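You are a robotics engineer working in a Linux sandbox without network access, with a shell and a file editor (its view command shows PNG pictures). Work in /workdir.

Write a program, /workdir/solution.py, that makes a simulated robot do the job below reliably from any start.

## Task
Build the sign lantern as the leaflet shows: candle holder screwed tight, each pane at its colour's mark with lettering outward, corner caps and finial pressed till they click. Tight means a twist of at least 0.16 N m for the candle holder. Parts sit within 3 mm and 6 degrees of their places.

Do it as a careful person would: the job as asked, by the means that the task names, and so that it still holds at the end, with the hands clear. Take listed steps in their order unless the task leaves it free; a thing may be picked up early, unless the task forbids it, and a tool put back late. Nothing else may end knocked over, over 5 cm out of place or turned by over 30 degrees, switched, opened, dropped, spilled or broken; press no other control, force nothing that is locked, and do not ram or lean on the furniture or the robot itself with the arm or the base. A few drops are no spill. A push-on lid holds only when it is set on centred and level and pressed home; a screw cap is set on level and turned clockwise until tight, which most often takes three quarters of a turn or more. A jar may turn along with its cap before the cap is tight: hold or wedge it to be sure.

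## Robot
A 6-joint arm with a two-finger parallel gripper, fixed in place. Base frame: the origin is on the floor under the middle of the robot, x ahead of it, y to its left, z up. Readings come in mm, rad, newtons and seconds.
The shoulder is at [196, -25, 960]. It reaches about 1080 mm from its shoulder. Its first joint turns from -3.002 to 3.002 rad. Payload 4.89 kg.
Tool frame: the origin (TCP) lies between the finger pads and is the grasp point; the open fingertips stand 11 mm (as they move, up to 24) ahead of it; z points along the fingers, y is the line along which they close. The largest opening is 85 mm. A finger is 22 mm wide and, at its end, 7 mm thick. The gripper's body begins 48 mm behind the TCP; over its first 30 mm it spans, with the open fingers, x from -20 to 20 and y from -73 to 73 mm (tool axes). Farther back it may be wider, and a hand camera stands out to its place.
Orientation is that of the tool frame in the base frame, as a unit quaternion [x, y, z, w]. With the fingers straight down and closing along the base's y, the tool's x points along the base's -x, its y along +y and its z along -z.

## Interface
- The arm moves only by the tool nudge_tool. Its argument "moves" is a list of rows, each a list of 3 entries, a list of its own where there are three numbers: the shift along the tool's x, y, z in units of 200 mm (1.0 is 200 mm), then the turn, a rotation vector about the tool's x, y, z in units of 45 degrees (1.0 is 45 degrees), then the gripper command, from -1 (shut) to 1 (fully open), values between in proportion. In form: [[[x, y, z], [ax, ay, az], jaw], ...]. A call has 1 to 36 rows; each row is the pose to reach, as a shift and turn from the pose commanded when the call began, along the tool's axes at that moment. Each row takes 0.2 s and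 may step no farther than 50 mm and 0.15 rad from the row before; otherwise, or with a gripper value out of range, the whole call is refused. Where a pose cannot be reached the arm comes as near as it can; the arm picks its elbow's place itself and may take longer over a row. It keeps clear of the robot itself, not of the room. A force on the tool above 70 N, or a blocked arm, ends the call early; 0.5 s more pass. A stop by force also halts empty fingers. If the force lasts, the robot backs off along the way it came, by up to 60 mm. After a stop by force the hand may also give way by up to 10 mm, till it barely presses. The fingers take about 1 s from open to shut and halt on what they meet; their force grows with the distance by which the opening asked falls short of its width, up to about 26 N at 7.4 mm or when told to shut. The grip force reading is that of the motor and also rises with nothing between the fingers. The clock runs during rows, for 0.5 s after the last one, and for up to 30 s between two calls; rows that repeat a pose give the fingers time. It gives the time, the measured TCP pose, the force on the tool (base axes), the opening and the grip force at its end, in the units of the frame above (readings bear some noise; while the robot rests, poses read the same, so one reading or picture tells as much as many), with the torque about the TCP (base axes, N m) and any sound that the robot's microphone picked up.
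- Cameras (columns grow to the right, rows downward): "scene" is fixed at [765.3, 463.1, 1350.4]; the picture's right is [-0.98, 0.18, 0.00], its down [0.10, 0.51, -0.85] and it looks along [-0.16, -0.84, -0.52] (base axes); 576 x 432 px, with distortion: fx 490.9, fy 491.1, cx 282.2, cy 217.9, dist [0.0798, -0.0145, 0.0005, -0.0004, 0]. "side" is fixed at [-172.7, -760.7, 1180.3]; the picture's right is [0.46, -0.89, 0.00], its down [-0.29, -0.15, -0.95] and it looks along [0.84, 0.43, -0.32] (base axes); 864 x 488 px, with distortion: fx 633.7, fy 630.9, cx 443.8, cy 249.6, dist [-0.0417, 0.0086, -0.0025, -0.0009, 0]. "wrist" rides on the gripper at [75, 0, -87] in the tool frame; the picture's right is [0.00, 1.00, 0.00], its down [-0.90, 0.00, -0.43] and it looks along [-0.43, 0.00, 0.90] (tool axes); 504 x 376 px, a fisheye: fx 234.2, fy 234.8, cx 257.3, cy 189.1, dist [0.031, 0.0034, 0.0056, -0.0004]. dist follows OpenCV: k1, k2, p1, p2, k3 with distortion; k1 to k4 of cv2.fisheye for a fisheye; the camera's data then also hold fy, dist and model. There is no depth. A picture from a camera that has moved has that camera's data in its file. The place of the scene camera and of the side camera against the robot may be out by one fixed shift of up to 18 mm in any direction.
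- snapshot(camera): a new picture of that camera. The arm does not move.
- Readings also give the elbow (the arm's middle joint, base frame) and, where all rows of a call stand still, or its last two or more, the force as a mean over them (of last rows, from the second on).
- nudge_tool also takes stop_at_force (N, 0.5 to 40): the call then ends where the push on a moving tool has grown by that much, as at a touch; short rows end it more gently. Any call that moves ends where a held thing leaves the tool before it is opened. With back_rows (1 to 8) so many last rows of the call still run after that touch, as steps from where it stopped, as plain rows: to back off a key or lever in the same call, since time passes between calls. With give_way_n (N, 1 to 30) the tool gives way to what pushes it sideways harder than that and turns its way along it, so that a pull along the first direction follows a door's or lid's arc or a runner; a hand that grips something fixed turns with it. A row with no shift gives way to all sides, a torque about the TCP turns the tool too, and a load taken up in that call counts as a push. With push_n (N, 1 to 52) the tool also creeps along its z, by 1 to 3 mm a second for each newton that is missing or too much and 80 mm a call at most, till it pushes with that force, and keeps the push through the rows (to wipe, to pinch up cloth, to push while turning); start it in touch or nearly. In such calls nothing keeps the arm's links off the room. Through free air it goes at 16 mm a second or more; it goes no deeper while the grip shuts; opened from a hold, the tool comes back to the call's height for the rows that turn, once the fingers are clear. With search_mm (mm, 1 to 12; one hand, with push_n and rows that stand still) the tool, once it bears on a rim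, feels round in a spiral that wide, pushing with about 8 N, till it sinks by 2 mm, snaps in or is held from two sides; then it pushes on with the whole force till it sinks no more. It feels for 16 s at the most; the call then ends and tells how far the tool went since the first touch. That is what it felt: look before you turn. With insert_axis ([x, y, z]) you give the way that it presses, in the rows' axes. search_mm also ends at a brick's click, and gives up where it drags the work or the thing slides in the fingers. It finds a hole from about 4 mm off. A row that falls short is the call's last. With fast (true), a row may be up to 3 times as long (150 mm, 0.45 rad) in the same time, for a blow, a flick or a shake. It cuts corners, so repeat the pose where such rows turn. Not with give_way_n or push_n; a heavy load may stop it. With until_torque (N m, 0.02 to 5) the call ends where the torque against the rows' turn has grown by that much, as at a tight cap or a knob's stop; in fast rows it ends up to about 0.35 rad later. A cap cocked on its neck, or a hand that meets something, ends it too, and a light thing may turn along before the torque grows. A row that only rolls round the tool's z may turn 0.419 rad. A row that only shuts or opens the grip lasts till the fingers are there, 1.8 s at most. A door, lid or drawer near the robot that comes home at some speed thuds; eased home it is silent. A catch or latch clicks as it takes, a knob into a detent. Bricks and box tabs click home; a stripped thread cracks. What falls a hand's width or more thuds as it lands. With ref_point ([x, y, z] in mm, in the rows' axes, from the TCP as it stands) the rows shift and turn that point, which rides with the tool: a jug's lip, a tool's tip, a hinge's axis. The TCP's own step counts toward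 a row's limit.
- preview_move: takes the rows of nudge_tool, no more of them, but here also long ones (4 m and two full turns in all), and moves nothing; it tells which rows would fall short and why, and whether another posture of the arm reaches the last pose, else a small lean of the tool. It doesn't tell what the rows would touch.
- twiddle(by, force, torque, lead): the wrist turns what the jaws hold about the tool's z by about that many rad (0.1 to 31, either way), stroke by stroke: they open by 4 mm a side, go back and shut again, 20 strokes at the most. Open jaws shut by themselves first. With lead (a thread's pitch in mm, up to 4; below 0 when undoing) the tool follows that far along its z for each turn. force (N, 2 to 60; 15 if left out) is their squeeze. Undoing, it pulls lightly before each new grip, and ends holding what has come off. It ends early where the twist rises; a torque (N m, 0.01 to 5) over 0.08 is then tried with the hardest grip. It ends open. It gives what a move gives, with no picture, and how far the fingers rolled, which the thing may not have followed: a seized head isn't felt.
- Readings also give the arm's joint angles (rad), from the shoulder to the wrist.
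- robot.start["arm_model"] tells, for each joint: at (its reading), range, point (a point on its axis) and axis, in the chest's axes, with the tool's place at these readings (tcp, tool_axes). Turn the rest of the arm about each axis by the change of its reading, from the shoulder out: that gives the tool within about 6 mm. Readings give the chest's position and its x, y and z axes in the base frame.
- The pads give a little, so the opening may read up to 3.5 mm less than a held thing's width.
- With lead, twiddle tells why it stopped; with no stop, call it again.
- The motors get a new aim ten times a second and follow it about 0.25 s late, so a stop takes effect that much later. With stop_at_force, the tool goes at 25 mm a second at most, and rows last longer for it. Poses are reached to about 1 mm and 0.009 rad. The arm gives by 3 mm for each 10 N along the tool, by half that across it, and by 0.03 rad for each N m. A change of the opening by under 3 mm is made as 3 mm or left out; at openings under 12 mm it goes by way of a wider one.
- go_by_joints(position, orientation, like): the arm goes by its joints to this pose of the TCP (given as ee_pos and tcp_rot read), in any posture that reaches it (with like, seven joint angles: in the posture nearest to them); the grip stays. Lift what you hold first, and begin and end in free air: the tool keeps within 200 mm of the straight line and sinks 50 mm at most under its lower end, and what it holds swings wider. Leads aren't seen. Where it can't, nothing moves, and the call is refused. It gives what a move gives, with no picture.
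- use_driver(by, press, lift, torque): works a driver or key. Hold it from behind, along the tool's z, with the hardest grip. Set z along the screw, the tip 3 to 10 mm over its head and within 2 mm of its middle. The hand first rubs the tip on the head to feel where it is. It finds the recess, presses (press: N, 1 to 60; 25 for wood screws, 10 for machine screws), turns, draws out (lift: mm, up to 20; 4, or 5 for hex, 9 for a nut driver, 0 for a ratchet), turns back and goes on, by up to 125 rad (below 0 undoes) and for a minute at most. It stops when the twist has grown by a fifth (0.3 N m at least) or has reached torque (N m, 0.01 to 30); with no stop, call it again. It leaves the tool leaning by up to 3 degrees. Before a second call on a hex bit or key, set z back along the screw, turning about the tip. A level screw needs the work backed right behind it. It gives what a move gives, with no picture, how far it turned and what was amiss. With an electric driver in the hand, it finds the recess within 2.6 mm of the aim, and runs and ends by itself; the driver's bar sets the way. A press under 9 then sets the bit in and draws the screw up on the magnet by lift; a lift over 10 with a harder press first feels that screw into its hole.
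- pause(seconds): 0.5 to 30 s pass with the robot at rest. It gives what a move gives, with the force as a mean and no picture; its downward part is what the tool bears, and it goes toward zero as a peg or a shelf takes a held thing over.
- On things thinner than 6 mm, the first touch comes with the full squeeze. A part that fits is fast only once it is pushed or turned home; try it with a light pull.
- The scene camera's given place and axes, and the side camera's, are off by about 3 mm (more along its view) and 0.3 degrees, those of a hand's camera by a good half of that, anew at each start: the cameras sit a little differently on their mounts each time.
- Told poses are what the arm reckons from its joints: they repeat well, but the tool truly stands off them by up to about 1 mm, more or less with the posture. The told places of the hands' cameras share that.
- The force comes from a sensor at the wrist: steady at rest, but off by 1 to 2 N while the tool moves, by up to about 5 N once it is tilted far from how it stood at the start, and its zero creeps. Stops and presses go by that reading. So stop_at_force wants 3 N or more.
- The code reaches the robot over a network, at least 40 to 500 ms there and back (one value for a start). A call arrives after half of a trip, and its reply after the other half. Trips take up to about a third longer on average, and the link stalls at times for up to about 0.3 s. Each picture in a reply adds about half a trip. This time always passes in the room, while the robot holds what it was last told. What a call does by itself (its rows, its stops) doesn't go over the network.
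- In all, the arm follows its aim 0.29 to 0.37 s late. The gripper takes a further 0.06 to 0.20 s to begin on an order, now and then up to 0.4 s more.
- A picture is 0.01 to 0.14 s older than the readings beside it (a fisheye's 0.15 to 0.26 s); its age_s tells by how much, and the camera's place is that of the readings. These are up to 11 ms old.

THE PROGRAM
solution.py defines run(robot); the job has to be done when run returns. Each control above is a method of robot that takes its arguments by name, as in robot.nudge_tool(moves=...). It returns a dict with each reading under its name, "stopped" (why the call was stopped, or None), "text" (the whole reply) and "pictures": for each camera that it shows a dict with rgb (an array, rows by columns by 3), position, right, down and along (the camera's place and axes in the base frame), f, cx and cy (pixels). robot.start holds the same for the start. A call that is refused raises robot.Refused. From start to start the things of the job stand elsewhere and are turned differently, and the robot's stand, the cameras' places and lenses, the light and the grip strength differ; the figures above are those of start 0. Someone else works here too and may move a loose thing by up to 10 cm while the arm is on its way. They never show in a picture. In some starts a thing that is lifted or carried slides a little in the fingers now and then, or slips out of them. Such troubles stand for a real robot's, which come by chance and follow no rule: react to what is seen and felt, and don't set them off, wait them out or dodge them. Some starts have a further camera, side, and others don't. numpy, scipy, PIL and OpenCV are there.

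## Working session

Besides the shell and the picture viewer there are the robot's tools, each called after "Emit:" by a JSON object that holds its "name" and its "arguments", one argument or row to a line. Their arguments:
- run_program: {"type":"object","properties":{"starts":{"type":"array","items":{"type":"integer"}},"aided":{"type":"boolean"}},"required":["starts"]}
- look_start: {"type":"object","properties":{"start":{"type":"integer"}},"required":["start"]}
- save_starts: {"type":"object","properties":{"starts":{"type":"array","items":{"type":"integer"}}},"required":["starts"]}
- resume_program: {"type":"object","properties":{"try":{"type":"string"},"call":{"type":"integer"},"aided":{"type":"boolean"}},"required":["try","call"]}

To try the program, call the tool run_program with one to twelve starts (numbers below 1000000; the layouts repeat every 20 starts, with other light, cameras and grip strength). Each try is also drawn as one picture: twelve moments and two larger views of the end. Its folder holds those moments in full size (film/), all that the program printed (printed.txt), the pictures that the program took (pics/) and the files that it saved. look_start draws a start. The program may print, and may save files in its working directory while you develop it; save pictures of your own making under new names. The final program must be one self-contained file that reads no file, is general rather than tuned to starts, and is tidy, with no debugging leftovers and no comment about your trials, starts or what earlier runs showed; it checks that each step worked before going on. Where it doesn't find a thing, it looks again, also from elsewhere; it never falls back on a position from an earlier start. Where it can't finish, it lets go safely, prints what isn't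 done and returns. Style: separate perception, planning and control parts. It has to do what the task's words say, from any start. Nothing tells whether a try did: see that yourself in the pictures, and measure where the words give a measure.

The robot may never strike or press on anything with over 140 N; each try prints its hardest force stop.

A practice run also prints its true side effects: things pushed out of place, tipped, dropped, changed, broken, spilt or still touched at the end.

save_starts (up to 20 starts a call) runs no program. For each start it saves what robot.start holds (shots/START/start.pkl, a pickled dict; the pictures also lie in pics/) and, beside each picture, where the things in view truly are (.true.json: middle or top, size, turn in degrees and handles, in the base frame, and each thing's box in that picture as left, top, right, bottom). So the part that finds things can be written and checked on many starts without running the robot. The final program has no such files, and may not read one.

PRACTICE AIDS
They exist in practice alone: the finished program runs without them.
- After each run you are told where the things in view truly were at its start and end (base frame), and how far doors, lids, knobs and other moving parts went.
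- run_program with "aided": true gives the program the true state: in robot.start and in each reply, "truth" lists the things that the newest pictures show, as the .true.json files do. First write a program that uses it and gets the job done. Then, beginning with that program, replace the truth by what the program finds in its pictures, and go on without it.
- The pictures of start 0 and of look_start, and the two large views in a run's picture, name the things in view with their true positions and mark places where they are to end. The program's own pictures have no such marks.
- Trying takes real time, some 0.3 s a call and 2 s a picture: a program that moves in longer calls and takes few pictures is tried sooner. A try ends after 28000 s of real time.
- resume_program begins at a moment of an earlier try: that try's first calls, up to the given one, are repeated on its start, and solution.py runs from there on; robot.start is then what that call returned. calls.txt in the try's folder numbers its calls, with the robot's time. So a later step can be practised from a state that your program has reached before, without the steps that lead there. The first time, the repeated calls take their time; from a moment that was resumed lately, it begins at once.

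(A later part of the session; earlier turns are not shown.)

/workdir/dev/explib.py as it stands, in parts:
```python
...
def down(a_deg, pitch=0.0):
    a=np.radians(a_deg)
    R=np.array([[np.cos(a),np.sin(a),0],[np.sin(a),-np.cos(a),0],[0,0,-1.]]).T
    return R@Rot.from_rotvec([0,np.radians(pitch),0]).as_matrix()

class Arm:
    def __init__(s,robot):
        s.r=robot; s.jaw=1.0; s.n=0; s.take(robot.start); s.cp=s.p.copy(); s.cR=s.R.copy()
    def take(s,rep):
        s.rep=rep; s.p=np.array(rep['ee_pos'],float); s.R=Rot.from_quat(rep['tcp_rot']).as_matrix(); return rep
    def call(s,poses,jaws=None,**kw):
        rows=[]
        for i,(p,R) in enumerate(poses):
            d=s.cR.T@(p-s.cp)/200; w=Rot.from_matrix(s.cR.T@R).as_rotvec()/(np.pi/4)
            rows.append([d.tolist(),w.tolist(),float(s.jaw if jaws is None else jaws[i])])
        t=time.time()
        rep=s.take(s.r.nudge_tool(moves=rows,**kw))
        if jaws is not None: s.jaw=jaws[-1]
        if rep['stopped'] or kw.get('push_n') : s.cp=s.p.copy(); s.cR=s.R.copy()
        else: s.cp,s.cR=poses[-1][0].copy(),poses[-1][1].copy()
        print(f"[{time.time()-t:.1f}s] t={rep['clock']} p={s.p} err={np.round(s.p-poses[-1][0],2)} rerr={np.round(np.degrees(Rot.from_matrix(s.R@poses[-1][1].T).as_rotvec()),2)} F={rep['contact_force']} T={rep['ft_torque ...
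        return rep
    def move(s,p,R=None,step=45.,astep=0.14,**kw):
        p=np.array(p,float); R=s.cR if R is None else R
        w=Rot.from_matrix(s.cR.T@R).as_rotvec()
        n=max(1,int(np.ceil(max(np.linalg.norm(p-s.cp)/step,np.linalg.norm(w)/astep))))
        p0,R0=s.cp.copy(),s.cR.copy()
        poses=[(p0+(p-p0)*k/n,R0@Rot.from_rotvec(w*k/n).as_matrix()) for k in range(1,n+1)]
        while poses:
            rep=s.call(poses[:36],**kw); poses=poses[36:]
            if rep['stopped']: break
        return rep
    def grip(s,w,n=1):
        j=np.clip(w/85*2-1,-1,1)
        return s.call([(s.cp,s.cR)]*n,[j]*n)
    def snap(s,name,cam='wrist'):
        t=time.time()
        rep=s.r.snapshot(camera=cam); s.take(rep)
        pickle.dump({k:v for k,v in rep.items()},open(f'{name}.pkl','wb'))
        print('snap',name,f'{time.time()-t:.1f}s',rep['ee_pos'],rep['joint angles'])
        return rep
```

Emit:
{"name": "run_program", "arguments": {
  "starts": [0],
  "aided": true
}}

```text
start 0: the program crashed; ended at 5 s after 3 calls; force stops 0; side effects: none; picture: runs/003_start0/film.png
truly, at the start (base frame, mm): sign lantern base middle [658.0, -365.0, 751.0], turned -130.0 degrees; sign candle middle [522.0, -458.0, 759.0], turned -135.0 degrees; glass chimney middle [626.0, -562.0, 770.0], turned -135.0 degrees; lantern post middle [991.0, -216.0, 807.0], turned -138.0 degrees; lantern post middle [944.0, -258.0, 807.0], turned -138.0 degrees; lantern post middle [898.0, -299.0, 807.0], turned -138.0 degrees; lantern post middle [851.0, -340.0, 807.0], turned -138.0 degrees; green lantern pane middle [477.0, -615.0, 788.0], turned -135.0 degrees; orange lantern pane middle [537.0, -676.0, 788.0], turned -135.0 degrees; blue lantern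 pane middle [446.0, -584.0, 788.0], turned -135.0 degrees; yellow lantern pane middle [507.0, -645.0, 788.0], turned -135.0 degrees; lantern top frame middle [847.0, -127.0, 747.0], turned -138.0 degrees; lantern roof middle [424.0, -514.0, 765.0], turned -125.0 degrees; candle holder middle [569.0, -505.0, 747.0], turned -135.0 degrees; corner cap middle [712.0, -170.0, 743.0], turned -138.0 degrees; corner cap middle [747.0, -209.0, 743.0], turned -138.0 degrees
truly, at the end (base frame, mm): sign lantern base middle [658.0, -365.0, 751.0], turned -130.0 degrees; sign candle middle [522.0, -458.0, 759.0], turned -135.0 degrees; glass chimney middle [626.0, -562.0, 770.0], turned -135.0 degrees; lantern post middle [991.0, -216.0, 807.0], turned -138.0 degrees; lantern post middle [944.0, -258.0, 807.0], turned -138.0 degrees; lantern post middle [898.0, -299.0, 807.0], turned -138.0 degrees; lantern post middle [851.0, -340.0, 807.0], turned -138.0 degrees; green lantern pane middle [477.0, -615.0, 788.0], turned -135.0 degrees; orange lantern pane middle [537.0, -676.0, 788.0], turned -135.0 degrees; blue lantern pane middle [446.0, -584.0, 788.0], turned -135.0 degrees; yellow lantern pane middle [507.0, -645.0, 788.0], turned -135.0 degrees; lantern top frame middle [847.0, -127.0, 747.0], turned -138.0 degrees; lantern roof middle [424.0, -514.0, 765.0], turned -125.0 degrees; candle holder middle [569.0, -505.0, 747.0], turned -135.0 degrees; corner cap middle [712.0, -170.0, 743.0], turned -138.0 degrees; corner cap middle [747.0, -209.0, 743.0], turned -138.0 degrees
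dict_keys(['stopped', 'text', 'clock', 'ee_pos', 'tcp_rot', 'contact_force', 'ft_torque', 'grip_width', 'grip_force', 'joint angles', 'elbow', 'chest position', 'chest axes', 'truth', 'pictures', 'arm_model'])
[1.1s] t=1.2 p=[ 120.9 -414.7 1050.3] err=[-0.1  0.   0.3] rerr=[-0.11  0.    0.  ] F=[0.3, 0.5, -0.2] T=[-0.05, 0.04, -0.01] w=85.2 gf=0.1 stop=None pics=[]
clock: 1.2
ee_pos: [120.9, -414.7, 1050.3]
tcp_rot: [0.0, 1.0, -0.001, 0.0]
contact_force: [0.3, 0.5, -0.2]
ft_torque: [-0.05, 0.04, -0.01]
grip_width: 85.2
grip_force: 0.1
joint angles: [-1.751, -0.204, 0.0, 1.991, 1.789, 1.571, -1.751]
elbow: [81.9, 84.1, 1376.0]
joints allow a turn about the tool's z of: [4.712, -1.222]
chest position: [0.1, 0.0, 960.2]
chest axes: [[1.0, 0.0, 0.0], [0.0, 1.0, 0.0], [0.0, 0.0, 1.0]]
[2.5s] t=4.5 p=[ 599.9 -299.4 1080.7] err=[-0.1  0.6  0.7] rerr=[-0.06  0.15  0.23] F=[-0.5, 0.2, 0.4] T=[-0.02, -0.06, -0.01] w=85.2 gf=0.1 stop=None pics=[]
Traceback (most recent call last):
  File "solution.py", line 50, in run
    A.move([600,-300,1080],down(135)); A.snap('over'); print(A.rep['text'])
                                       ~~~~~~^^^^^^^^
  File "solution.py", line 41, in snap
    rep=s.r.snapshot(camera=cam); s.take(rep)
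                                  ~~~~~~^^^^^
  File "solution.py", line 13, in take
    s.rep=rep; s.p=np.array(rep['ee_pos'],float); s.R=Rot.from_quat(rep['tcp_rot']).as_matrix(); return rep
                            ~~~^^^^^^^^^^
KeyError: 'ee_pos'
```

```bash
cd /workdir; python3 - <<'E'
s=open('dev/explib.py').read()
s=s.replace("rep=s.r.snapshot(camera=cam); s.take(rep)","rep=s.r.snapshot(camera=cam); rep={**s.rep,**rep}")
open('dev/explib.py','w').write(s)
E
cat dev/explib.py dev/exp1.py > solution.py
```

```text
(no output)
```

Emit:
{"name": "run_program", "arguments": {
  "starts": [0],
  "aided": true
}}

```text
start 0: the program ran to its end; ended at 85 s after 64 calls; force stops 0; side effects: none; picture: runs/004_start0/film.png
truly, at the start (base frame, mm): sign lantern base middle [658.0, -365.0, 751.0], turned -130.0 degrees; sign candle middle [522.0, -458.0, 759.0], turned -135.0 degrees; glass chimney middle [626.0, -562.0, 770.0], turned -135.0 degrees; lantern post middle [991.0, -216.0, 807.0], turned -138.0 degrees; lantern post middle [944.0, -258.0, 807.0], turned -138.0 degrees; lantern post middle [898.0, -299.0, 807.0], turned -138.0 degrees; lantern post middle [851.0, -340.0, 807.0], turned -138.0 degrees; green lantern pane middle [477.0, -615.0, 788.0], turned -135.0 degrees; orange lantern pane middle [537.0, -676.0, 788.0], turned -135.0 degrees; blue lantern pane middle [446.0, -584.0, 788.0], turned -135.0 degrees; yellow lantern pane middle [507.0, -645.0, 788.0], turned -135.0 degrees; lantern top frame middle [847.0, -127.0, 747.0], turned -138.0 degrees; lantern roof middle [424.0, -514.0, 765.0], turned -125.0 degrees; candle holder middle [569.0, -505.0, 747.0], turned -135.0 degrees; corner cap middle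 [712.0, -170.0, 743.0], turned -138.0 degrees; corner cap middle [747.0, -209.0, 743.0], turned -138.0 degrees
truly, at the end (base frame, mm): sign lantern base middle [658.0, -365.0, 751.0], turned -130.0 degrees; sign candle middle [522.0, -458.0, 759.0], turned -135.0 degrees; glass chimney middle [626.0, -562.0, 770.0], turned -135.0 degrees; lantern post middle [991.0, -216.0, 807.0], turned -138.0 degrees; lantern post middle [944.0, -258.0, 807.0], turned -138.0 degrees; lantern post middle [898.0, -299.0, 807.0], turned -138.0 degrees; lantern post middle [851.0, -340.0, 807.0], turned -138.0 degrees; green lantern pane middle [477.0, -615.0, 788.0], turned -135.0 degrees; orange lantern pane middle [537.0, -676.0, 788.0], turned -135.0 degrees; blue lantern pane middle [446.0, -584.0, 788.0], turned -135.0 degrees; yellow lantern pane middle [507.0, -645.0, 788.0], turned -135.0 degrees; lantern top frame middle [847.0, -127.0, 747.0], turned -138.0 degrees; lantern roof middle [424.0, -514.0, 765.0], turned -125.0 degrees; candle holder middle [569.0, -505.0, 747.0], turned -135.0 degrees; corner cap middle [712.0, -170.0, 743.0], turned -138.0 degrees; corner cap middle [747.0, -209.0, 743.0], turned -138.0 degrees
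2 gf=0.0 stop=None pics=[]
snap roof 1.5s [445.1, -534.6, 870.5] [-1.152, 0.534, 0.0, 1.613, 2.149, 1.571, -0.37]
[1.7s] t=63.9 p=[ 658.3 -364.3  930.5] err=[0.3 0.7 0.5] rerr=[-0.17  0.19  0.23] F=[-0.4, 0.2, 0.6] T=[-0.01, -0.05, 0.01] w=85.2 gf=0.3 stop=None pics=[]
[0.8s] t=65.0 p=[ 658.1 -364.7  930.7] err=[0.1 0.3 0.7] rerr=[-0.04 -0.11  0.18] F=[-0.6, -0.2, 0.6] T=[0.02, -0.09, 0.0] w=85.2 gf=0.1 stop=None pics=[]
[1.5s] t=66.7 p=[ 781.5 -245.   930.1] err=[0.29 1.21 0.1 ] rerr=[-0.21  0.09  0.23] F=[-0.5, 0.1, 0.7] T=[-0.02, -0.08, 0.0] w=85.2 gf=0.0 stop=None pics=[]
[1.2s] t=68.2 p=[ 782.  -246.2  830.6] err=[0.79 0.01 0.6 ] rerr=[-0.04 -0.11  0.23] F=[0.2, -0.4, 0.6] T=[0.06, 0.02, 0.01] w=85.2 gf=0.1 stop=None pics=[]
snap caps 1.1s [782.0, -246.2, 830.6] [-0.504, 0.798, 0.0, 1.262, 2.061, 1.571, 0.276]
[1.0s] t=69.7 p=[ 780.9 -246.   830.5] err=[-0.31  0.21  0.5 ] rerr=[-0.04 -0.11  0.23] F=[0.1, -0.3, 0.7] T=[0.04, 0.02, 0.0] w=85.2 gf=0.1 stop=None pics=[]
[1.4s] t=71.3 p=[ 868.3 -147.9  830.2] err=[0.09 0.31 0.2 ] rerr=[-0.11  0.04  0.23] F=[0.0, -0.3, 0.1] T=[0.03, 0.0, 0.01] w=85.2 gf=0.1 stop=None pics=[]
[0.9s] t=72.5 p=[ 868.3 -148.   830.2] err=[0.09 0.21 0.2 ] rerr=[-0.04 -0.11  0.23] F=[0.0, -0.1, 0.3] T=[0.0, 0.01, 0.01] w=85.2 gf=0.1 stop=None pics=[]
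snap frame 1.4s [868.3, -148.0, 830.2] [-0.344, 0.941, 0.0, 0.99, 1.932, 1.571, 0.438]
[1.0s] t=74.2 p=[ 868.4 -147.9  915. ] err=[0.19 0.31 0.  ] rerr=[-0.04 -0.11  0.23] F=[0.1, 0.3, 0.2] T=[-0.04, 0.05, -0.01] w=85.2 gf=0.1 stop=None pics=[]
[1.7s] t=76.8 p=[ 919.1 -278.9  915.6] err=[-0.9  1.1  0.6] rerr=[-0.04 -0.11  0.23] F=[-0.1, 0.2, 0.6] T=[-0.01, 0.0, 0.0] w=85.2 gf=0.1 stop=None pics=[]
[0.7s] t=78.1 p=[ 919.  -278.9  915.8] err=[-1.   1.1  0.8] rerr=[-0.04 -0.11  0.23] F=[0.0, 0.1, 0.6] T=[0.01, 0.02, 0.01] w=85.2 gf=0.0 stop=None pics=[]
snap posts 1.5s [919.0, -278.9, 915.8] [-0.463, 1.312, 0.0, 0.03, 1.346, 1.571, 0.319]
[0.8s] t=79.8 p=[ 919.  -278.9  915.8] err=[-1.   1.1  0.8] rerr=[-0.04 -0.11  0.23] F=[-0.2, 0.0, 0.8] T=[0.02, -0.01, 0.0] w=85.2 gf=0.1 stop=None pics=[]
[1.2s] t=82.1 p=[ 880.1 -240.4  915.3] err=[ 0.1 -0.4  0.3] rerr=[-0.04 -0.11  0.23] F=[0.3, -0.2, 0.1] T=[0.05, 0.04, 0.0] w=85.2 gf=0.1 stop=None pics=[]
[1.0s] t=84.1 p=[ 880.2 -240.3  915.3] err=[ 0.2 -0.3  0.3] rerr=[-0.04 -0.11  0.23] F=[0.3, -0.1, 0.2] T=[0.03, 0.04, 0.01] w=85.2 gf=0.0 stop=None pics=[]
snap posts2 1.5s [880.2, -240.3, 915.3] [-0.442, 0.983, 0.0, 0.686, 1.67, 1.571, 0.339]
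```

```bash
cd /workdir; ls runs/004_start0 runs/004_start0/pics | head -60; head -30 runs/004_start0/printed.txt | cut -c1-200; cat > dev/mont.py <<'E'
import sys,pickle,cv2,numpy as np
# usage: mont.py out scale cols [crop=x0,y0,x1,y1] files...
out,sc,cols=sys.argv[1],float(sys.argv[2]),int(sys.argv[3]); crop=None; ims=[]
for f in sys.argv[4:]:
    if f.startswith('crop='): crop=[int(v) for v in f[5:].split(',')]; continue
    if f.endswith('.pkl'):
        d=pickle.load(open(f,'rb')); im=list(d['pictures'].values())[0]['rgb'][...,::-1].copy()
    else: im=cv2.imread(f)
    if crop: im=im[crop[1]:crop[3],crop[0]:crop[2]]
    im=cv2.resize(im,None,fx=sc,fy=sc,interpolation=cv2.INTER_CUBIC)
    cv2.putText(im,f.split('/')[-1][:-4],(5,18),0,.6,(0,0,255),2); ims.append(im)
H=max(i.shape[0] for i in ims);W=max(i.shape[1] for i in ims)
ims=[cv2.copyMakeBorder(i,0,H-i.shape[0],0,W-i.shape[1],cv2.BORDER_CONSTANT) for i in ims]
while len(ims)%cols: ims.append(ims[0]*0)
cv2.imwrite(out,np.vstack([np.hstack(ims[r:r+cols]) for r in range(0,len(ims),cols)]))
E
R=runs/004_start0; python3 dev/mont.py tmp/a.png 1.8 2 $R/leaf1.pkl $R/leaf2.pkl $R/leaf3.pkl $R/leaf4.pkl
```

```text
runs/004_start0:
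base0.pkl
base1.pkl
base2.pkl
calls.txt
candle.pkl
caps.pkl
chim.pkl
film
film.png
frame.pkl
holder.pkl
leaf0.pkl
leaf1.pkl
leaf2.pkl
leaf3.pkl
leaf4.pkl
over.pkl
panes.pkl
pics
posts.pkl
posts2.pkl
printed.txt
roof.pkl
solution.py

runs/004_start0/pics:
000_scene.json
000_scene.png
000_side.json
000_side.png
000_wrist.json
000_wrist.png
003_wrist.json
003_wrist.png
006_wrist.json
006_wrist.png
008_wrist.json
008_wrist.png
010_wrist.json
010_wrist.png
013_wrist.json
013_wrist.png
015_wrist.json
015_wrist.png
021_wrist.json
021_wrist.png
026_wrist.json
026_wrist.png
031_wrist.json
031_wrist.png
038_wrist.json
038_wrist.png
042_wrist.json
042_wrist.png
047_wrist.json
047_wrist.png
052_wrist.json
052_wrist.png
057_wrist.json
dict_keys(['stopped', 'text', 'clock', 'ee_pos', 'tcp_rot', 'contact_force', 'ft_torque', 'grip_width', 'grip_force', 'joint angles', 'elbow', 'chest position', 'chest axes', 'truth', 'pictures', 'arm
[1.0s] t=1.2 p=[ 120.9 -414.8 1050.1] err=[-0.1 -0.1  0.1] rerr=[-0.11  0.    0.  ] F=[0.1, 0.3, -0.1] T=[-0.03, 0.03, -0.01] w=85.2 gf=0.1 stop=None pics=[]
clock: 1.2
ee_pos: [120.9, -414.8, 1050.1]
tcp_rot: [0.0, 1.0, -0.001, 0.0]
contact_force: [0.1, 0.3, -0.1]
ft_torque: [-0.03, 0.03, -0.01]
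grip_width: 85.2
grip_force: 0.1
joint angles: [-1.751, -0.204, 0.0, 1.991, 1.789, 1.571, -1.751]
elbow: [81.9, 83.1, 1376.0]
joints allow a turn about the tool's z of: [4.712, -1.222]
chest position: [0.1, 0.0, 960.2]
chest axes: [[1.0, 0.0, 0.0], [0.0, 1.0, 0.0], [0.0, 0.0, 1.0]]
[2.4s] t=4.4 p=[ 599.4 -299.6 1079.9] err=[-0.6  0.4 -0.1] rerr=[-0.06  0.15  0.08] F=[-0.1, 0.4, 0.4] T=[-0.05, -0.01, 0.0] w=85.2 gf=0.1 stop=None pics=[]
snap over 1.4s [599.4, -299.6, 1079.9] [-0.724, 0.272, 0.0, 1.419, 1.689, 1.574, 0.059]
clock: 4.4
ee_pos: [599.4, -299.6, 1079.9]
tcp_rot: [0.382, 0.924, -0.001, -0.001]
contact_force: [-0.1, 0.4, 0.4]
ft_torque: [-0.05, -0.01, 0.0]
grip_width: 85.2
grip_force: 0.1
joint angles: [-0.724, 0.272, 0.0, 1.419, 1.689, 1.574, 0.059]
elbow: [150.0, -69.8, 1368.8]
joints allow a turn about the tool's z of: [2.967, -2.967]
chest position: [0.1, 0.0, 960.2]
chest axes: [[1.0, 0.0001, 0.0], [-0.0001, 1.0, 0.0], [0.0, 0.0, 1.0]]
[1.6s] t=6.8 p=[ 728.2 -435.5 1000.5] err=[-0.5  0.2  0.5] rerr=[ 0.2  -0.11  0.06] F=[0.8, 0.3, 1.5] T=[0.02, 0.2, -0.06] w=85.2 gf=0.0 stop=None pics=[]
snap leaf0 1.5s [728.2, -435.5, 1000.5] [-0.738, 0.543, 0.0, 1.51, 2.662, 1.595, 0.038]
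```

View /workdir/tmp/a.png

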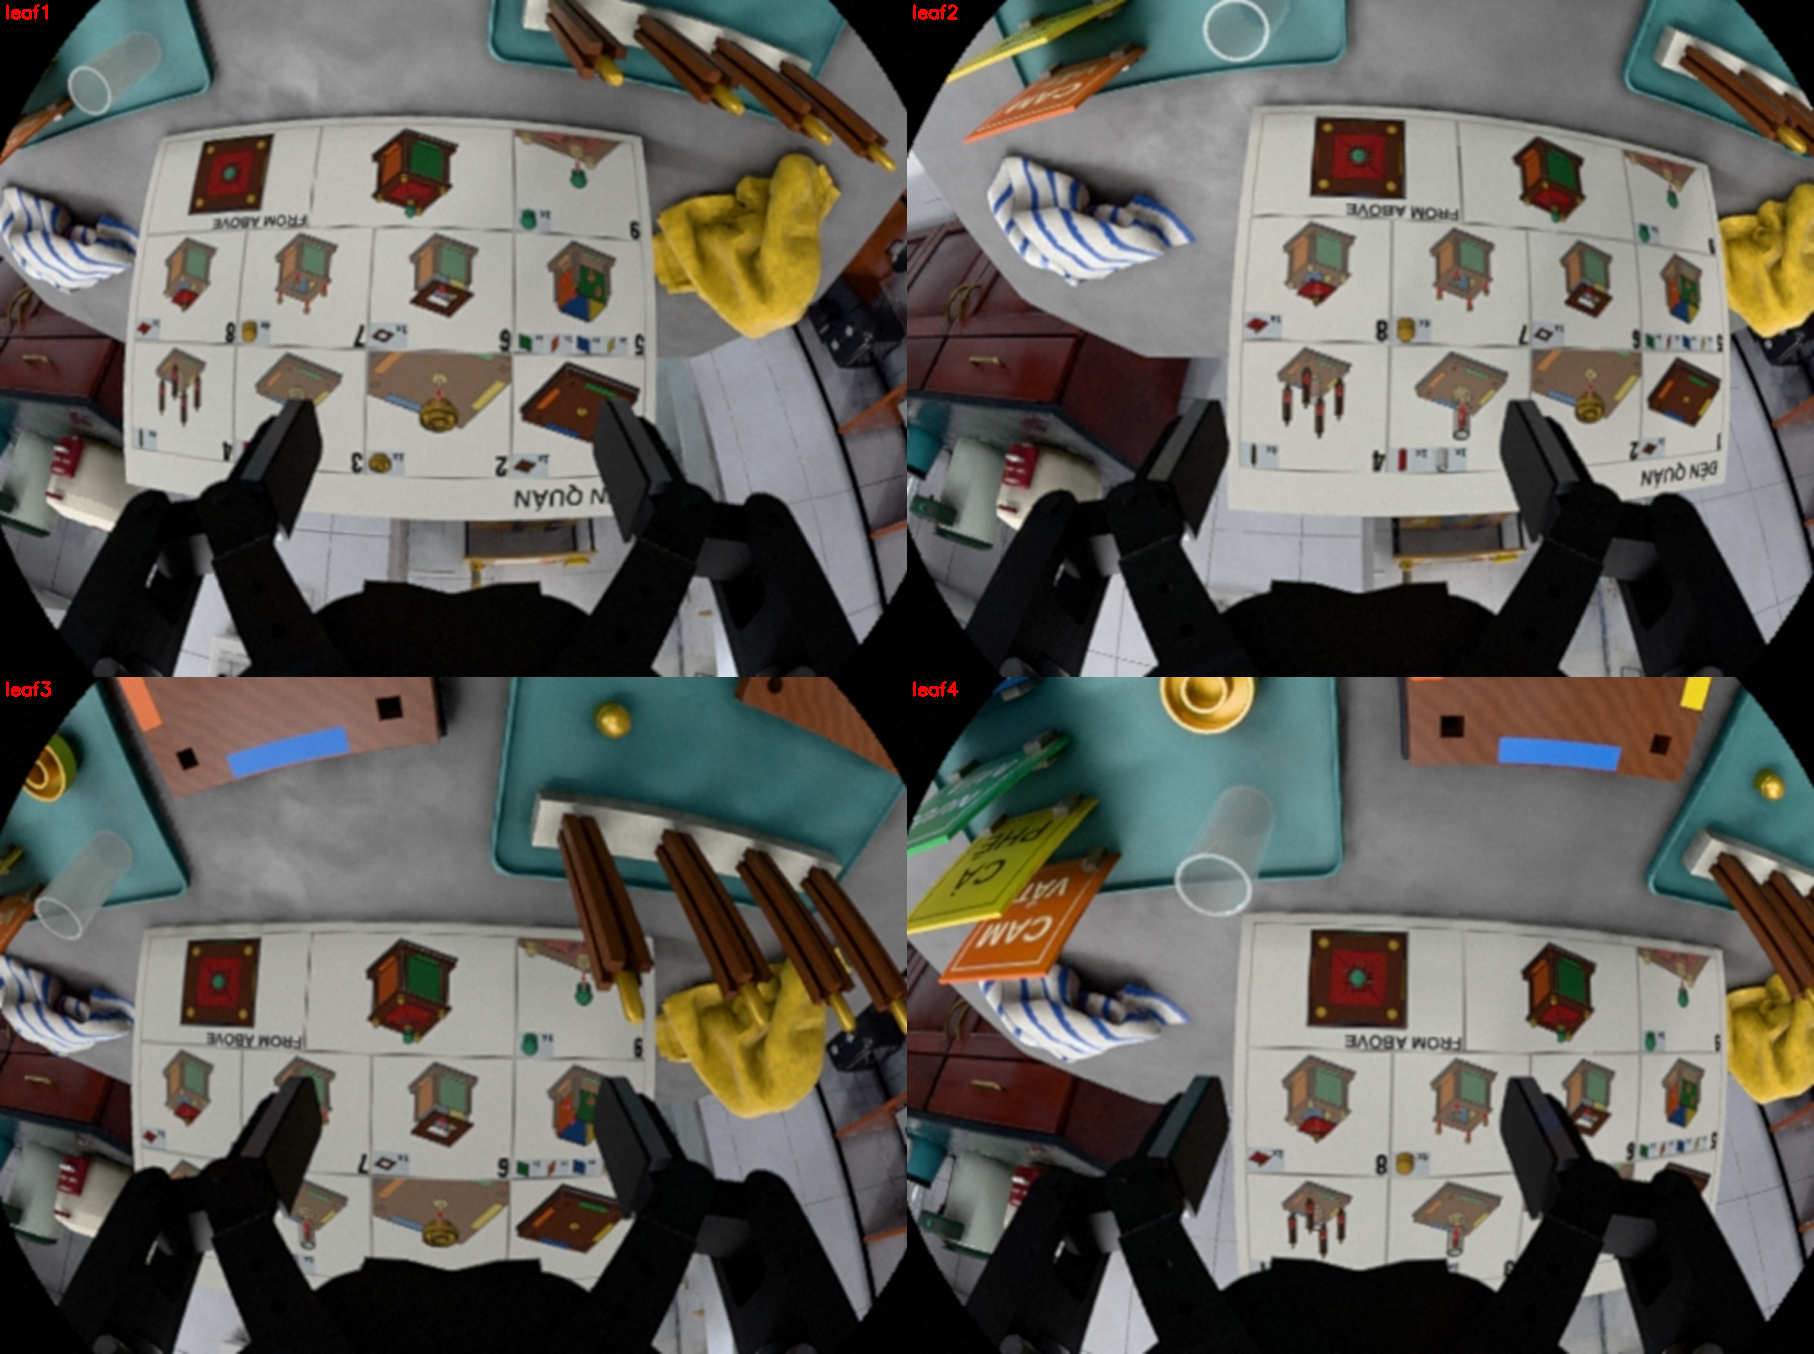

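```bash
cd /workdir; R=runs/004_start0; python3 dev/mont.py tmp/a.png 1.6 3 crop=50,0,450,300 $R/base0.pkl $R/holder.pkl $R/candle.pkl $R/chim.pkl $R/panes.pkl $R/roof.pkl $R/caps.pkl $R/frame.pkl $R/posts2.pkl
```

```text
(no output)
```

View /workdir/tmp/a.png

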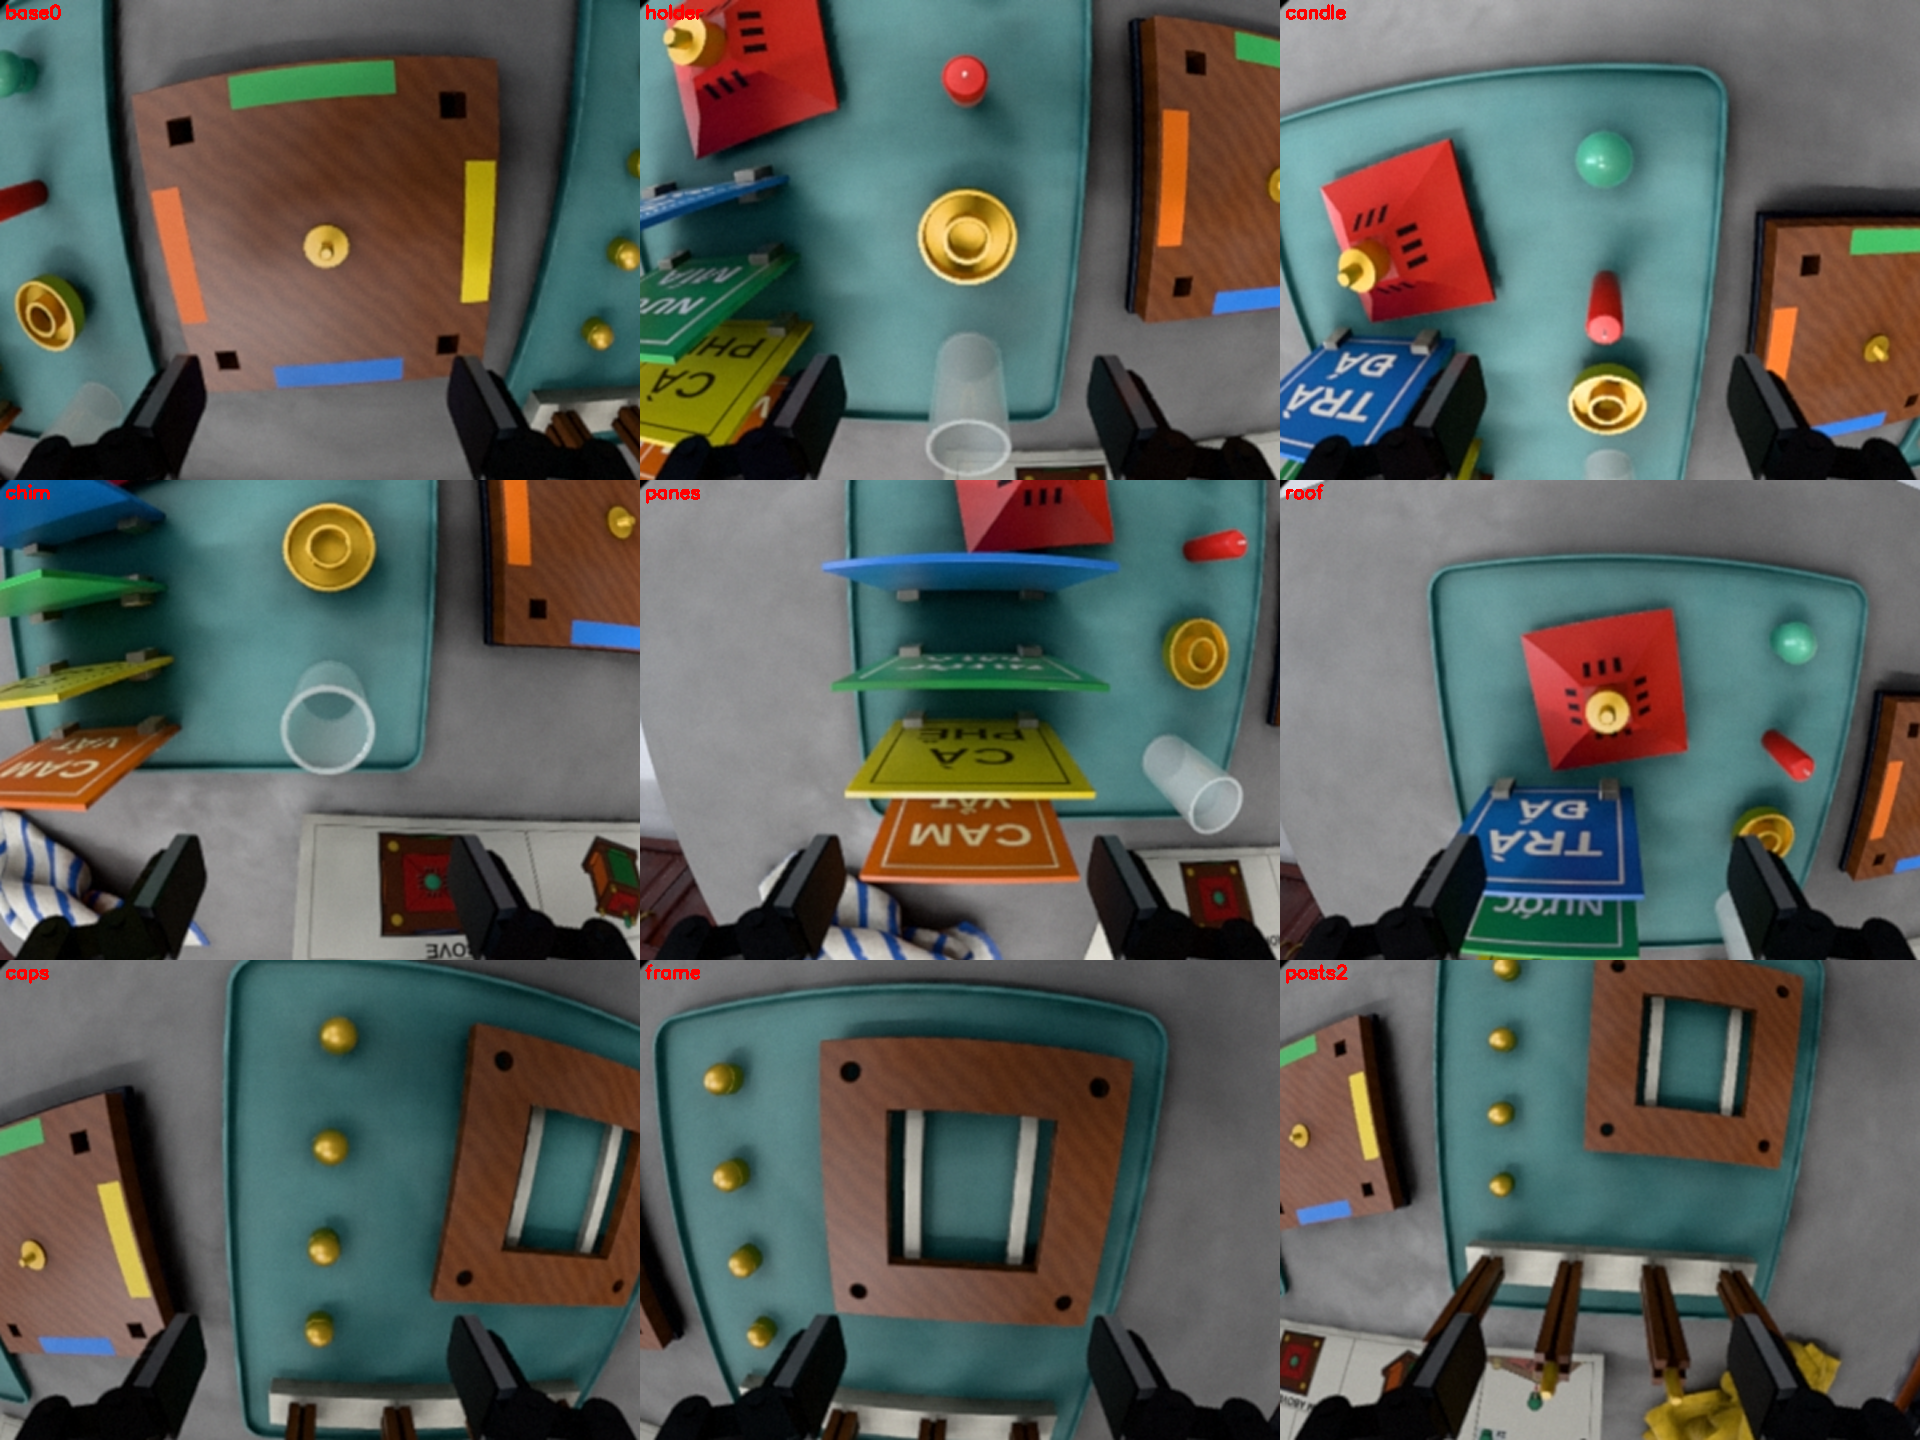

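```bash
cd /workdir; cat > dev/cam.py <<'E'
import numpy as np, cv2, pickle
from scipy.spatial.transform import Rotation as Rot
class Cam:
    def __init__(s,d):
        s.d=d; s.rgb=d['rgb']; s.pos=np.array(d['position'],float)
        M=np.array([d['right'],d['down'],d['along']],float); U,_,V=np.linalg.svd(M); s.M=U@V
        s.f=np.array([d['f'],d.get('fy',d['f'])]); s.c=np.array([d['cx'],d['cy']]); s.k=np.array(d.get('dist',[0]*5),float); s.fish=d.get('model')=='fisheye'
    def project(s,P):
        q=(np.asarray(P,float)-s.pos)@s.M.T
        x,y,z=q[...,0],q[...,1],q[...,2]
        if s.fish:
            r=np.hypot(x,y)+1e-12; t=np.arctan2(r,z); t2=t*t; k=s.k
            td=t*(1+t2*(k[0]+t2*(k[1]+t2*(k[2]+t2*k[3]))))
            uv=np.stack([x*td/r,y*td/r],-1)
        else:
            x=x/z;y=y/z;r2=x*x+y*y;k=s.k;g=1+r2*(k[0]+r2*(k[1]+r2*k[4]))
            uv=np.stack([x*g+2*k[2]*x*y+k[3]*(r2+2*x*x),y*g+k[2]*(r2+2*y*y)+2*k[3]*x*y],-1)
        return uv*s.f+s.c
    def ray(s,uv):
        m=(np.asarray(uv,float)-s.c)/s.f
        if s.fish:
            td=np.linalg.norm(m,axis=-1)+1e-12; t=td.copy(); k=s.k
            for _ in range(8):
                t2=t*t; t=td/(1+t2*(k[0]+t2*(k[1]+t2*(k[2]+t2*k[3]))))
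            d=np.concatenate([m*(np.sin(t)/td)[...,None],np.cos(t)[...,None]],-1)
        else:
            K=np.eye(3); u=cv2.undistortPoints(m.reshape(-1,1,2),K,s.k).reshape(m.shape)
            d=np.concatenate([u,np.ones(m.shape[:-1]+(1,))],-1); d/=np.linalg.norm(d,axis=-1,keepdims=True)
        return d@s.M
    def onz(s,uv,z):
        d=s.ray(uv); return s.pos+d*((z-s.pos[2])/d[...,2])[...,None]
    def plane(s,o,ex,ey,w,h,res):
        xs=(np.arange(int(w/res)+1))*res-w/2; ys=(np.arange(int(h/res)+1))*res-h/2
        P=np.asarray(o,float)+xs[None,:,None]*np.asarray(ex)+ys[:,None,None]*np.asarray(ey)
        uv=s.project(P).astype(np.float32)
        return cv2.remap(s.rgb,uv[...,0],uv[...,1],cv2.INTER_CUBIC)
def load(f):
    d=pickle.load(open(f,'rb')); c=Cam(list(d['pictures'].values())[0]); c.rep=d; return c
def grid(im,w,h,res,step=10,col=(0,255,255)):
    im=im[...,::-1].copy(); o=im.copy()
    for x in np.arange(-(w//2//step)*step,w/2+.1,step):
        u=int(round((x+w/2)/res)); cv2.line(o,(u,0),(u,im.shape[0]),col,1); cv2.putText(im,f'{x:.0f}',(u+2,12),0,.35,col,1)
    for y in np.arange(-(h//2//step)*step,h/2+.1,step):
        v=int(round((y+h/2)/res)); cv2.line(o,(0,v),(im.shape[1],v),col,1); cv2.putText(im,f'{y:.0f}',(2,v-2),0,.35,col,1)
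    return cv2.addWeighted(im,.75,o,.25,0)
def tri(cams,uvs):
    A=np.zeros((3,3));b=np.zeros(3)
    for c,uv in zip(cams,uvs):
        d=c.ray(uv);P=np.eye(3)-np.outer(d,d);A+=P;b+=P@c.pos
    X=np.linalg.solve(A,b); return X,[np.round(c.project(X)-uv,2) for c,uv in zip(cams,uvs)]
E
cat > dev/m1.py <<'E'
import sys; sys.path.insert(0,'dev')
from cam import *
R='runs/004_start0/'
cs=[load(R+n+'.pkl') for n in ['base0','base1','base2']]
for c in cs:
    Rt=Rot.from_quat(c.rep['tcp_rot']).as_matrix(); print(np.round(Rt.T@(c.pos-c.rep['ee_pos']),2), np.round(c.M@Rt,4).tolist(), c.rep.get('truth',[None])[0] if 'truth' in c.rep else None)
a=np.radians(-130); ex=np.array([np.cos(a),np.sin(a),0]); ey=np.array([np.sin(a),-np.cos(a),0])
# holes
o=np.array([658,-365,755.])
for sx,sy in [(1,1),(1,-1),(-1,1),(-1,-1)]:
    uvs=[]
    for c in cs:
        im=c.plane(o+ex*54*sx+ey*54*sy,ex,ey,24,24,.2)[...,0].astype(float)
        m=im<(np.median(im)+im.min())/2; yy,xx=np.nonzero(m)
        P=o+ex*(54*sx+xx.mean()*.2-12)+ey*(54*sy+yy.mean()*.2-12); uvs.append(c.project(P)); print('  size',np.sqrt(m.sum())*.2)
    X,r=tri(cs,uvs); print(np.round([(X-o)@ex,(X-o)@ey,X[2]],2),r)
ims=[grid(c.plane(o,ex,ey,180,180,.25),180,180,.25) for c in cs[:2]]
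cv2.imwrite('tmp/a.png',np.hstack(ims))
E
python3 dev/m1.py
```

```text
[ 74.94   0.6  -87.14] [[0.0012, 1.0, -0.0009], [-0.9022, 0.0006, -0.4314], [-0.4314, 0.0013, 0.9022]] {'name': 'sign lantern base', 'centre': [658.0, -365.0, 751.0], 'size': [156.0, 156.0, 41.0], 'yaw': -130.0, 'tilt': 0, 'foot_top_z': [730.0, 771.0]}
[ 74.31  -0.49 -87.05] [[0.0011, 1.0, 0.0021], [-0.9023, 0.0019, -0.4311], [-0.4311, -0.0014, 0.9023]] {'name': 'sign lantern base', 'centre': [658.0, -365.0, 751.0], 'size': [156.0, 156.0, 41.0], 'yaw': -130.0, 'tilt': 0, 'foot_top_z': [730.0, 771.0]}
[ 76.06   0.67 -87.27] [[0.0001, 1.0, -0.0012], [-0.9026, -0.0004, -0.4306], [-0.4306, 0.0011, 0.9025]] {'name': 'sign lantern base', 'centre': [658.0, -365.0, 751.0], 'size': [156.0, 156.0, 41.0], 'yaw': -130.0, 'tilt': 0, 'foot_top_z': [730.0, 771.0]}
  size 10.535653752852738
  size 10.514751542475933
  size 10.342146779078318
[ 54.54  54.26 756.61] [array([ 1.98, -0.46]), array([ 3.11, -0.94]), array([2.37, 1.21])]
  size 10.564090116995406
  size 10.58111525312904
  size 10.488088481701517
[ 54.87 -54.02 757.49] [array([1.4 , 0.22]), array([ 3.24, -1.66]), array([1.96, 1.44])]
  size 10.51284928076114
  size 10.761040841851685
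  size 10.342146779078318
[-53.82  53.52 758.54] [array([2.15, 0.48]), array([ 2.53, -1.  ]), array([2.55, 1.34])]
  size 10.85541339608953
  size 10.225458424931375
  size 10.489995233554685
[-53.78 -55.49 756.36] [array([ 0.75, -0.71]), array([ 2.02, -0.75]), array([2.9 , 1.86])]
```

View /workdir/tmp/a.png

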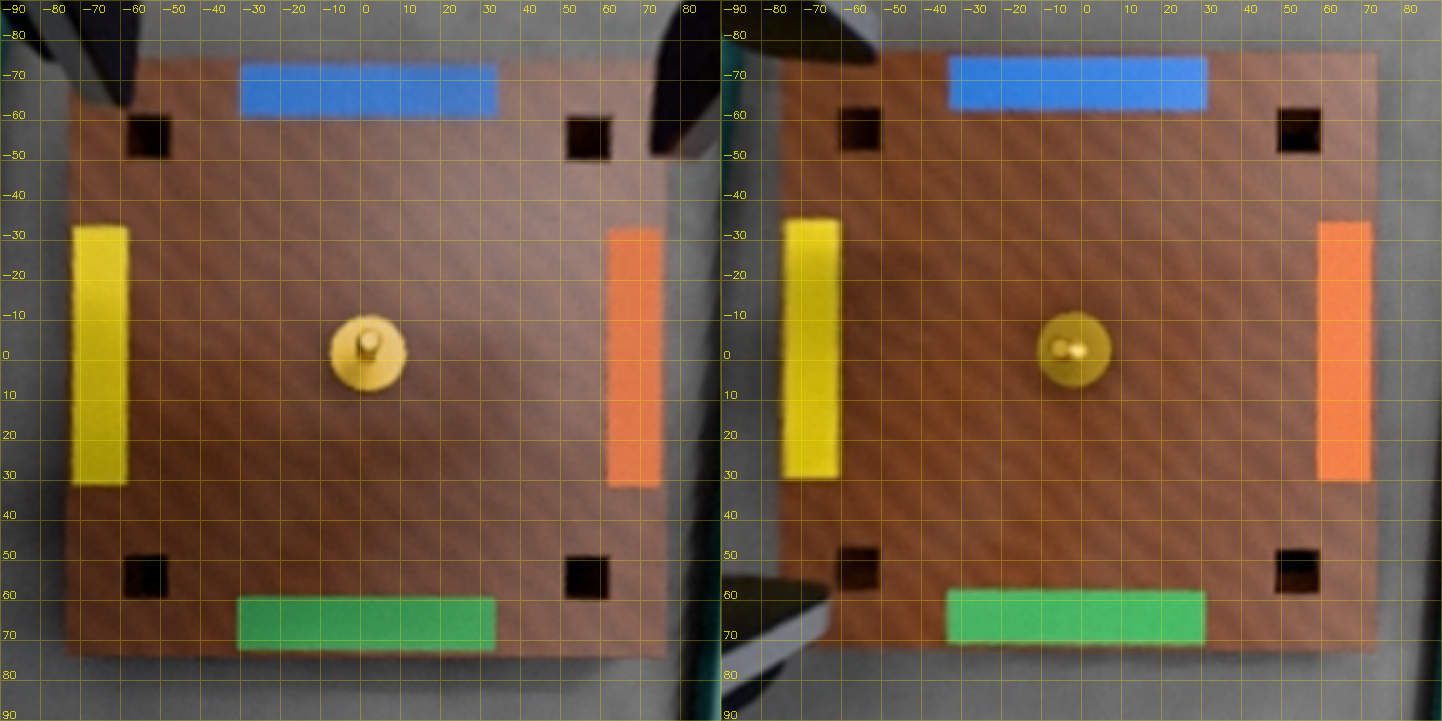

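```bash
cd /workdir; python3 - <<'E'
import sys; sys.path.insert(0,'dev')
from cam import *
R='runs/004_start0/'
print(tri([load(R+'candle.pkl'),load(R+'roof.pkl')],[np.array([252.5,99]),np.array([370.6,101])]))
s=open('dev/explib.py').read()
s=s.replace("""        print(f"[{time""","""        if s.verbose or rep['stopped']: print(f"[{time""").replace("s.r=robot;","s.r=robot; s.verbose=False;")
s=s.replace("print('snap',name,f'{time.time()-t:.1f}s',rep['ee_pos'],rep['joint angles'])","")
s=s.replace("poses=[(p0+(p-p0)*k/n,R0@Rot.from_rotvec(w*k/n).as_matrix()) for k in range(1,n+1)]",
"""if not kw: n=int(np.ceil(n*1.58)); fs=[(1-np.cos(np.pi*k/n))/2 for k in range(1,n+1)]
        else: fs=[k/n for k in range(1,n+1)]
        poses=[(p0+(p-p0)*f,R0@Rot.from_rotvec(w*f).as_matrix()) for f in fs]""")
open('dev/explib.py','w').write(s)
E
cat > dev/exp2.py <<'E'
def run(robot):
    A=Arm(robot)
    base=np.array([658,-365,760.])
    A.move([A.p[0],A.p[1],1050])
    A.move([600,-300,950],down(135))
    for k,(a,pt,z) in enumerate([(135,0,830),(135,-25,800),(135,25,880),(60,0,830),(210,0,830),(210,-20,810),(135,0,900)]):
        R=down(a,pt); p=np.array([base[0],base[1],z])+(-R[:,0]*[1,1,0])*(30+pt*1.5)*1.0
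        A.move(p,R); robot.pause(seconds=0.5); A.take(robot.pause(seconds=0.5)); A.snap(f'cal{k}')
    A.move([560,-270,850],down(135))
    for w in (85,60,45,30,15,0):
        A.grip(w); A.move([560,-270,765]); r=A.move([560,-270,735],stop_at_force=4,step=2); print('probe',w,r['grip_width'],r['ee_pos'],r['contact_force'])
        if w==85: print(r['text'])
        A.move([560,-270,790]); A.snap(f'fing{w}')
    sp=robot.start['pictures']['side']; show=sp['position']+sp['along']*190
    def demo(name,p,R,w,dz):
        p=np.array(p,float)
        A.move([A.cp[0],A.cp[1],1000]); A.move([p[0],p[1],1000] if p[0]<800 else [p[0]-60,p[1],980],R); A.grip(w); A.move(p+[0,0,60]); A.move(p); A.snap(name+'_pre')
        r=A.grip(0,2); print(name,r['grip_width'],r['grip_force'],r['contact_force']); A.snap(name+'_grip');A.snap(name+'_gripS','side')
        r=A.move(p+[0,0,40],step=10); A.move([p[0],p[1],1000] if p[0]<800 else [p[0]-60,p[1],980]); r=robot.pause(seconds=1); print('  lifted',r['grip_width'],r['contact_force'],r['ft_torque']); A.snap(name+'_held')
        A.move([400,-450,1080],down(135)); A.move(show+[0,0,dz],down(117)); A.snap(name+'_s0','side')
        A.move(show+[0,0,dz*0.3]+sp['along']*dz,Rot.from_rotvec(np.array(sp['right'])*np.radians(-75)).as_matrix()@down(117)); A.snap(name+'_s1','side')
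        A.move(show+[0,0,dz],down(117))
        A.move([400,-450,1080],down(135)); A.move([p[0],p[1],1000] if p[0]<800 else [p[0]-60,p[1],980],R); A.move(p+[0,0,40]); A.move(p+[0,0,0.5],step=3,stop_at_force=10); A.grip(w); A.move(p+[0,0,60])
    demo('holder',[569,-505,762],down(135),60,20)
    demo('candle',[522,-458,785],down(135),40,30)
    demo('chim',[626,-562,800],down(135),60,40)
    demo('finial',[476,-412,765],down(135),45,20)
    demo('cap',[747,-209,761],down(132),35,20)
    demo('roof',[424,-514,795],down(145),40,40)
    demo('post',[851,-340,855],down(132,-30),36,70)
    demo('frame',[847-52.5*np.cos(np.radians(42)),-127-52.5*np.sin(np.radians(42)),760],down(132),52,30)
E
cat dev/explib.py dev/exp2.py > solution.py
```

```text
(array([ 475.02306604, -412.68626667,  745.48839155]), [array([-0.01, -0.16]), array([-0.  ,  0.12])])
```

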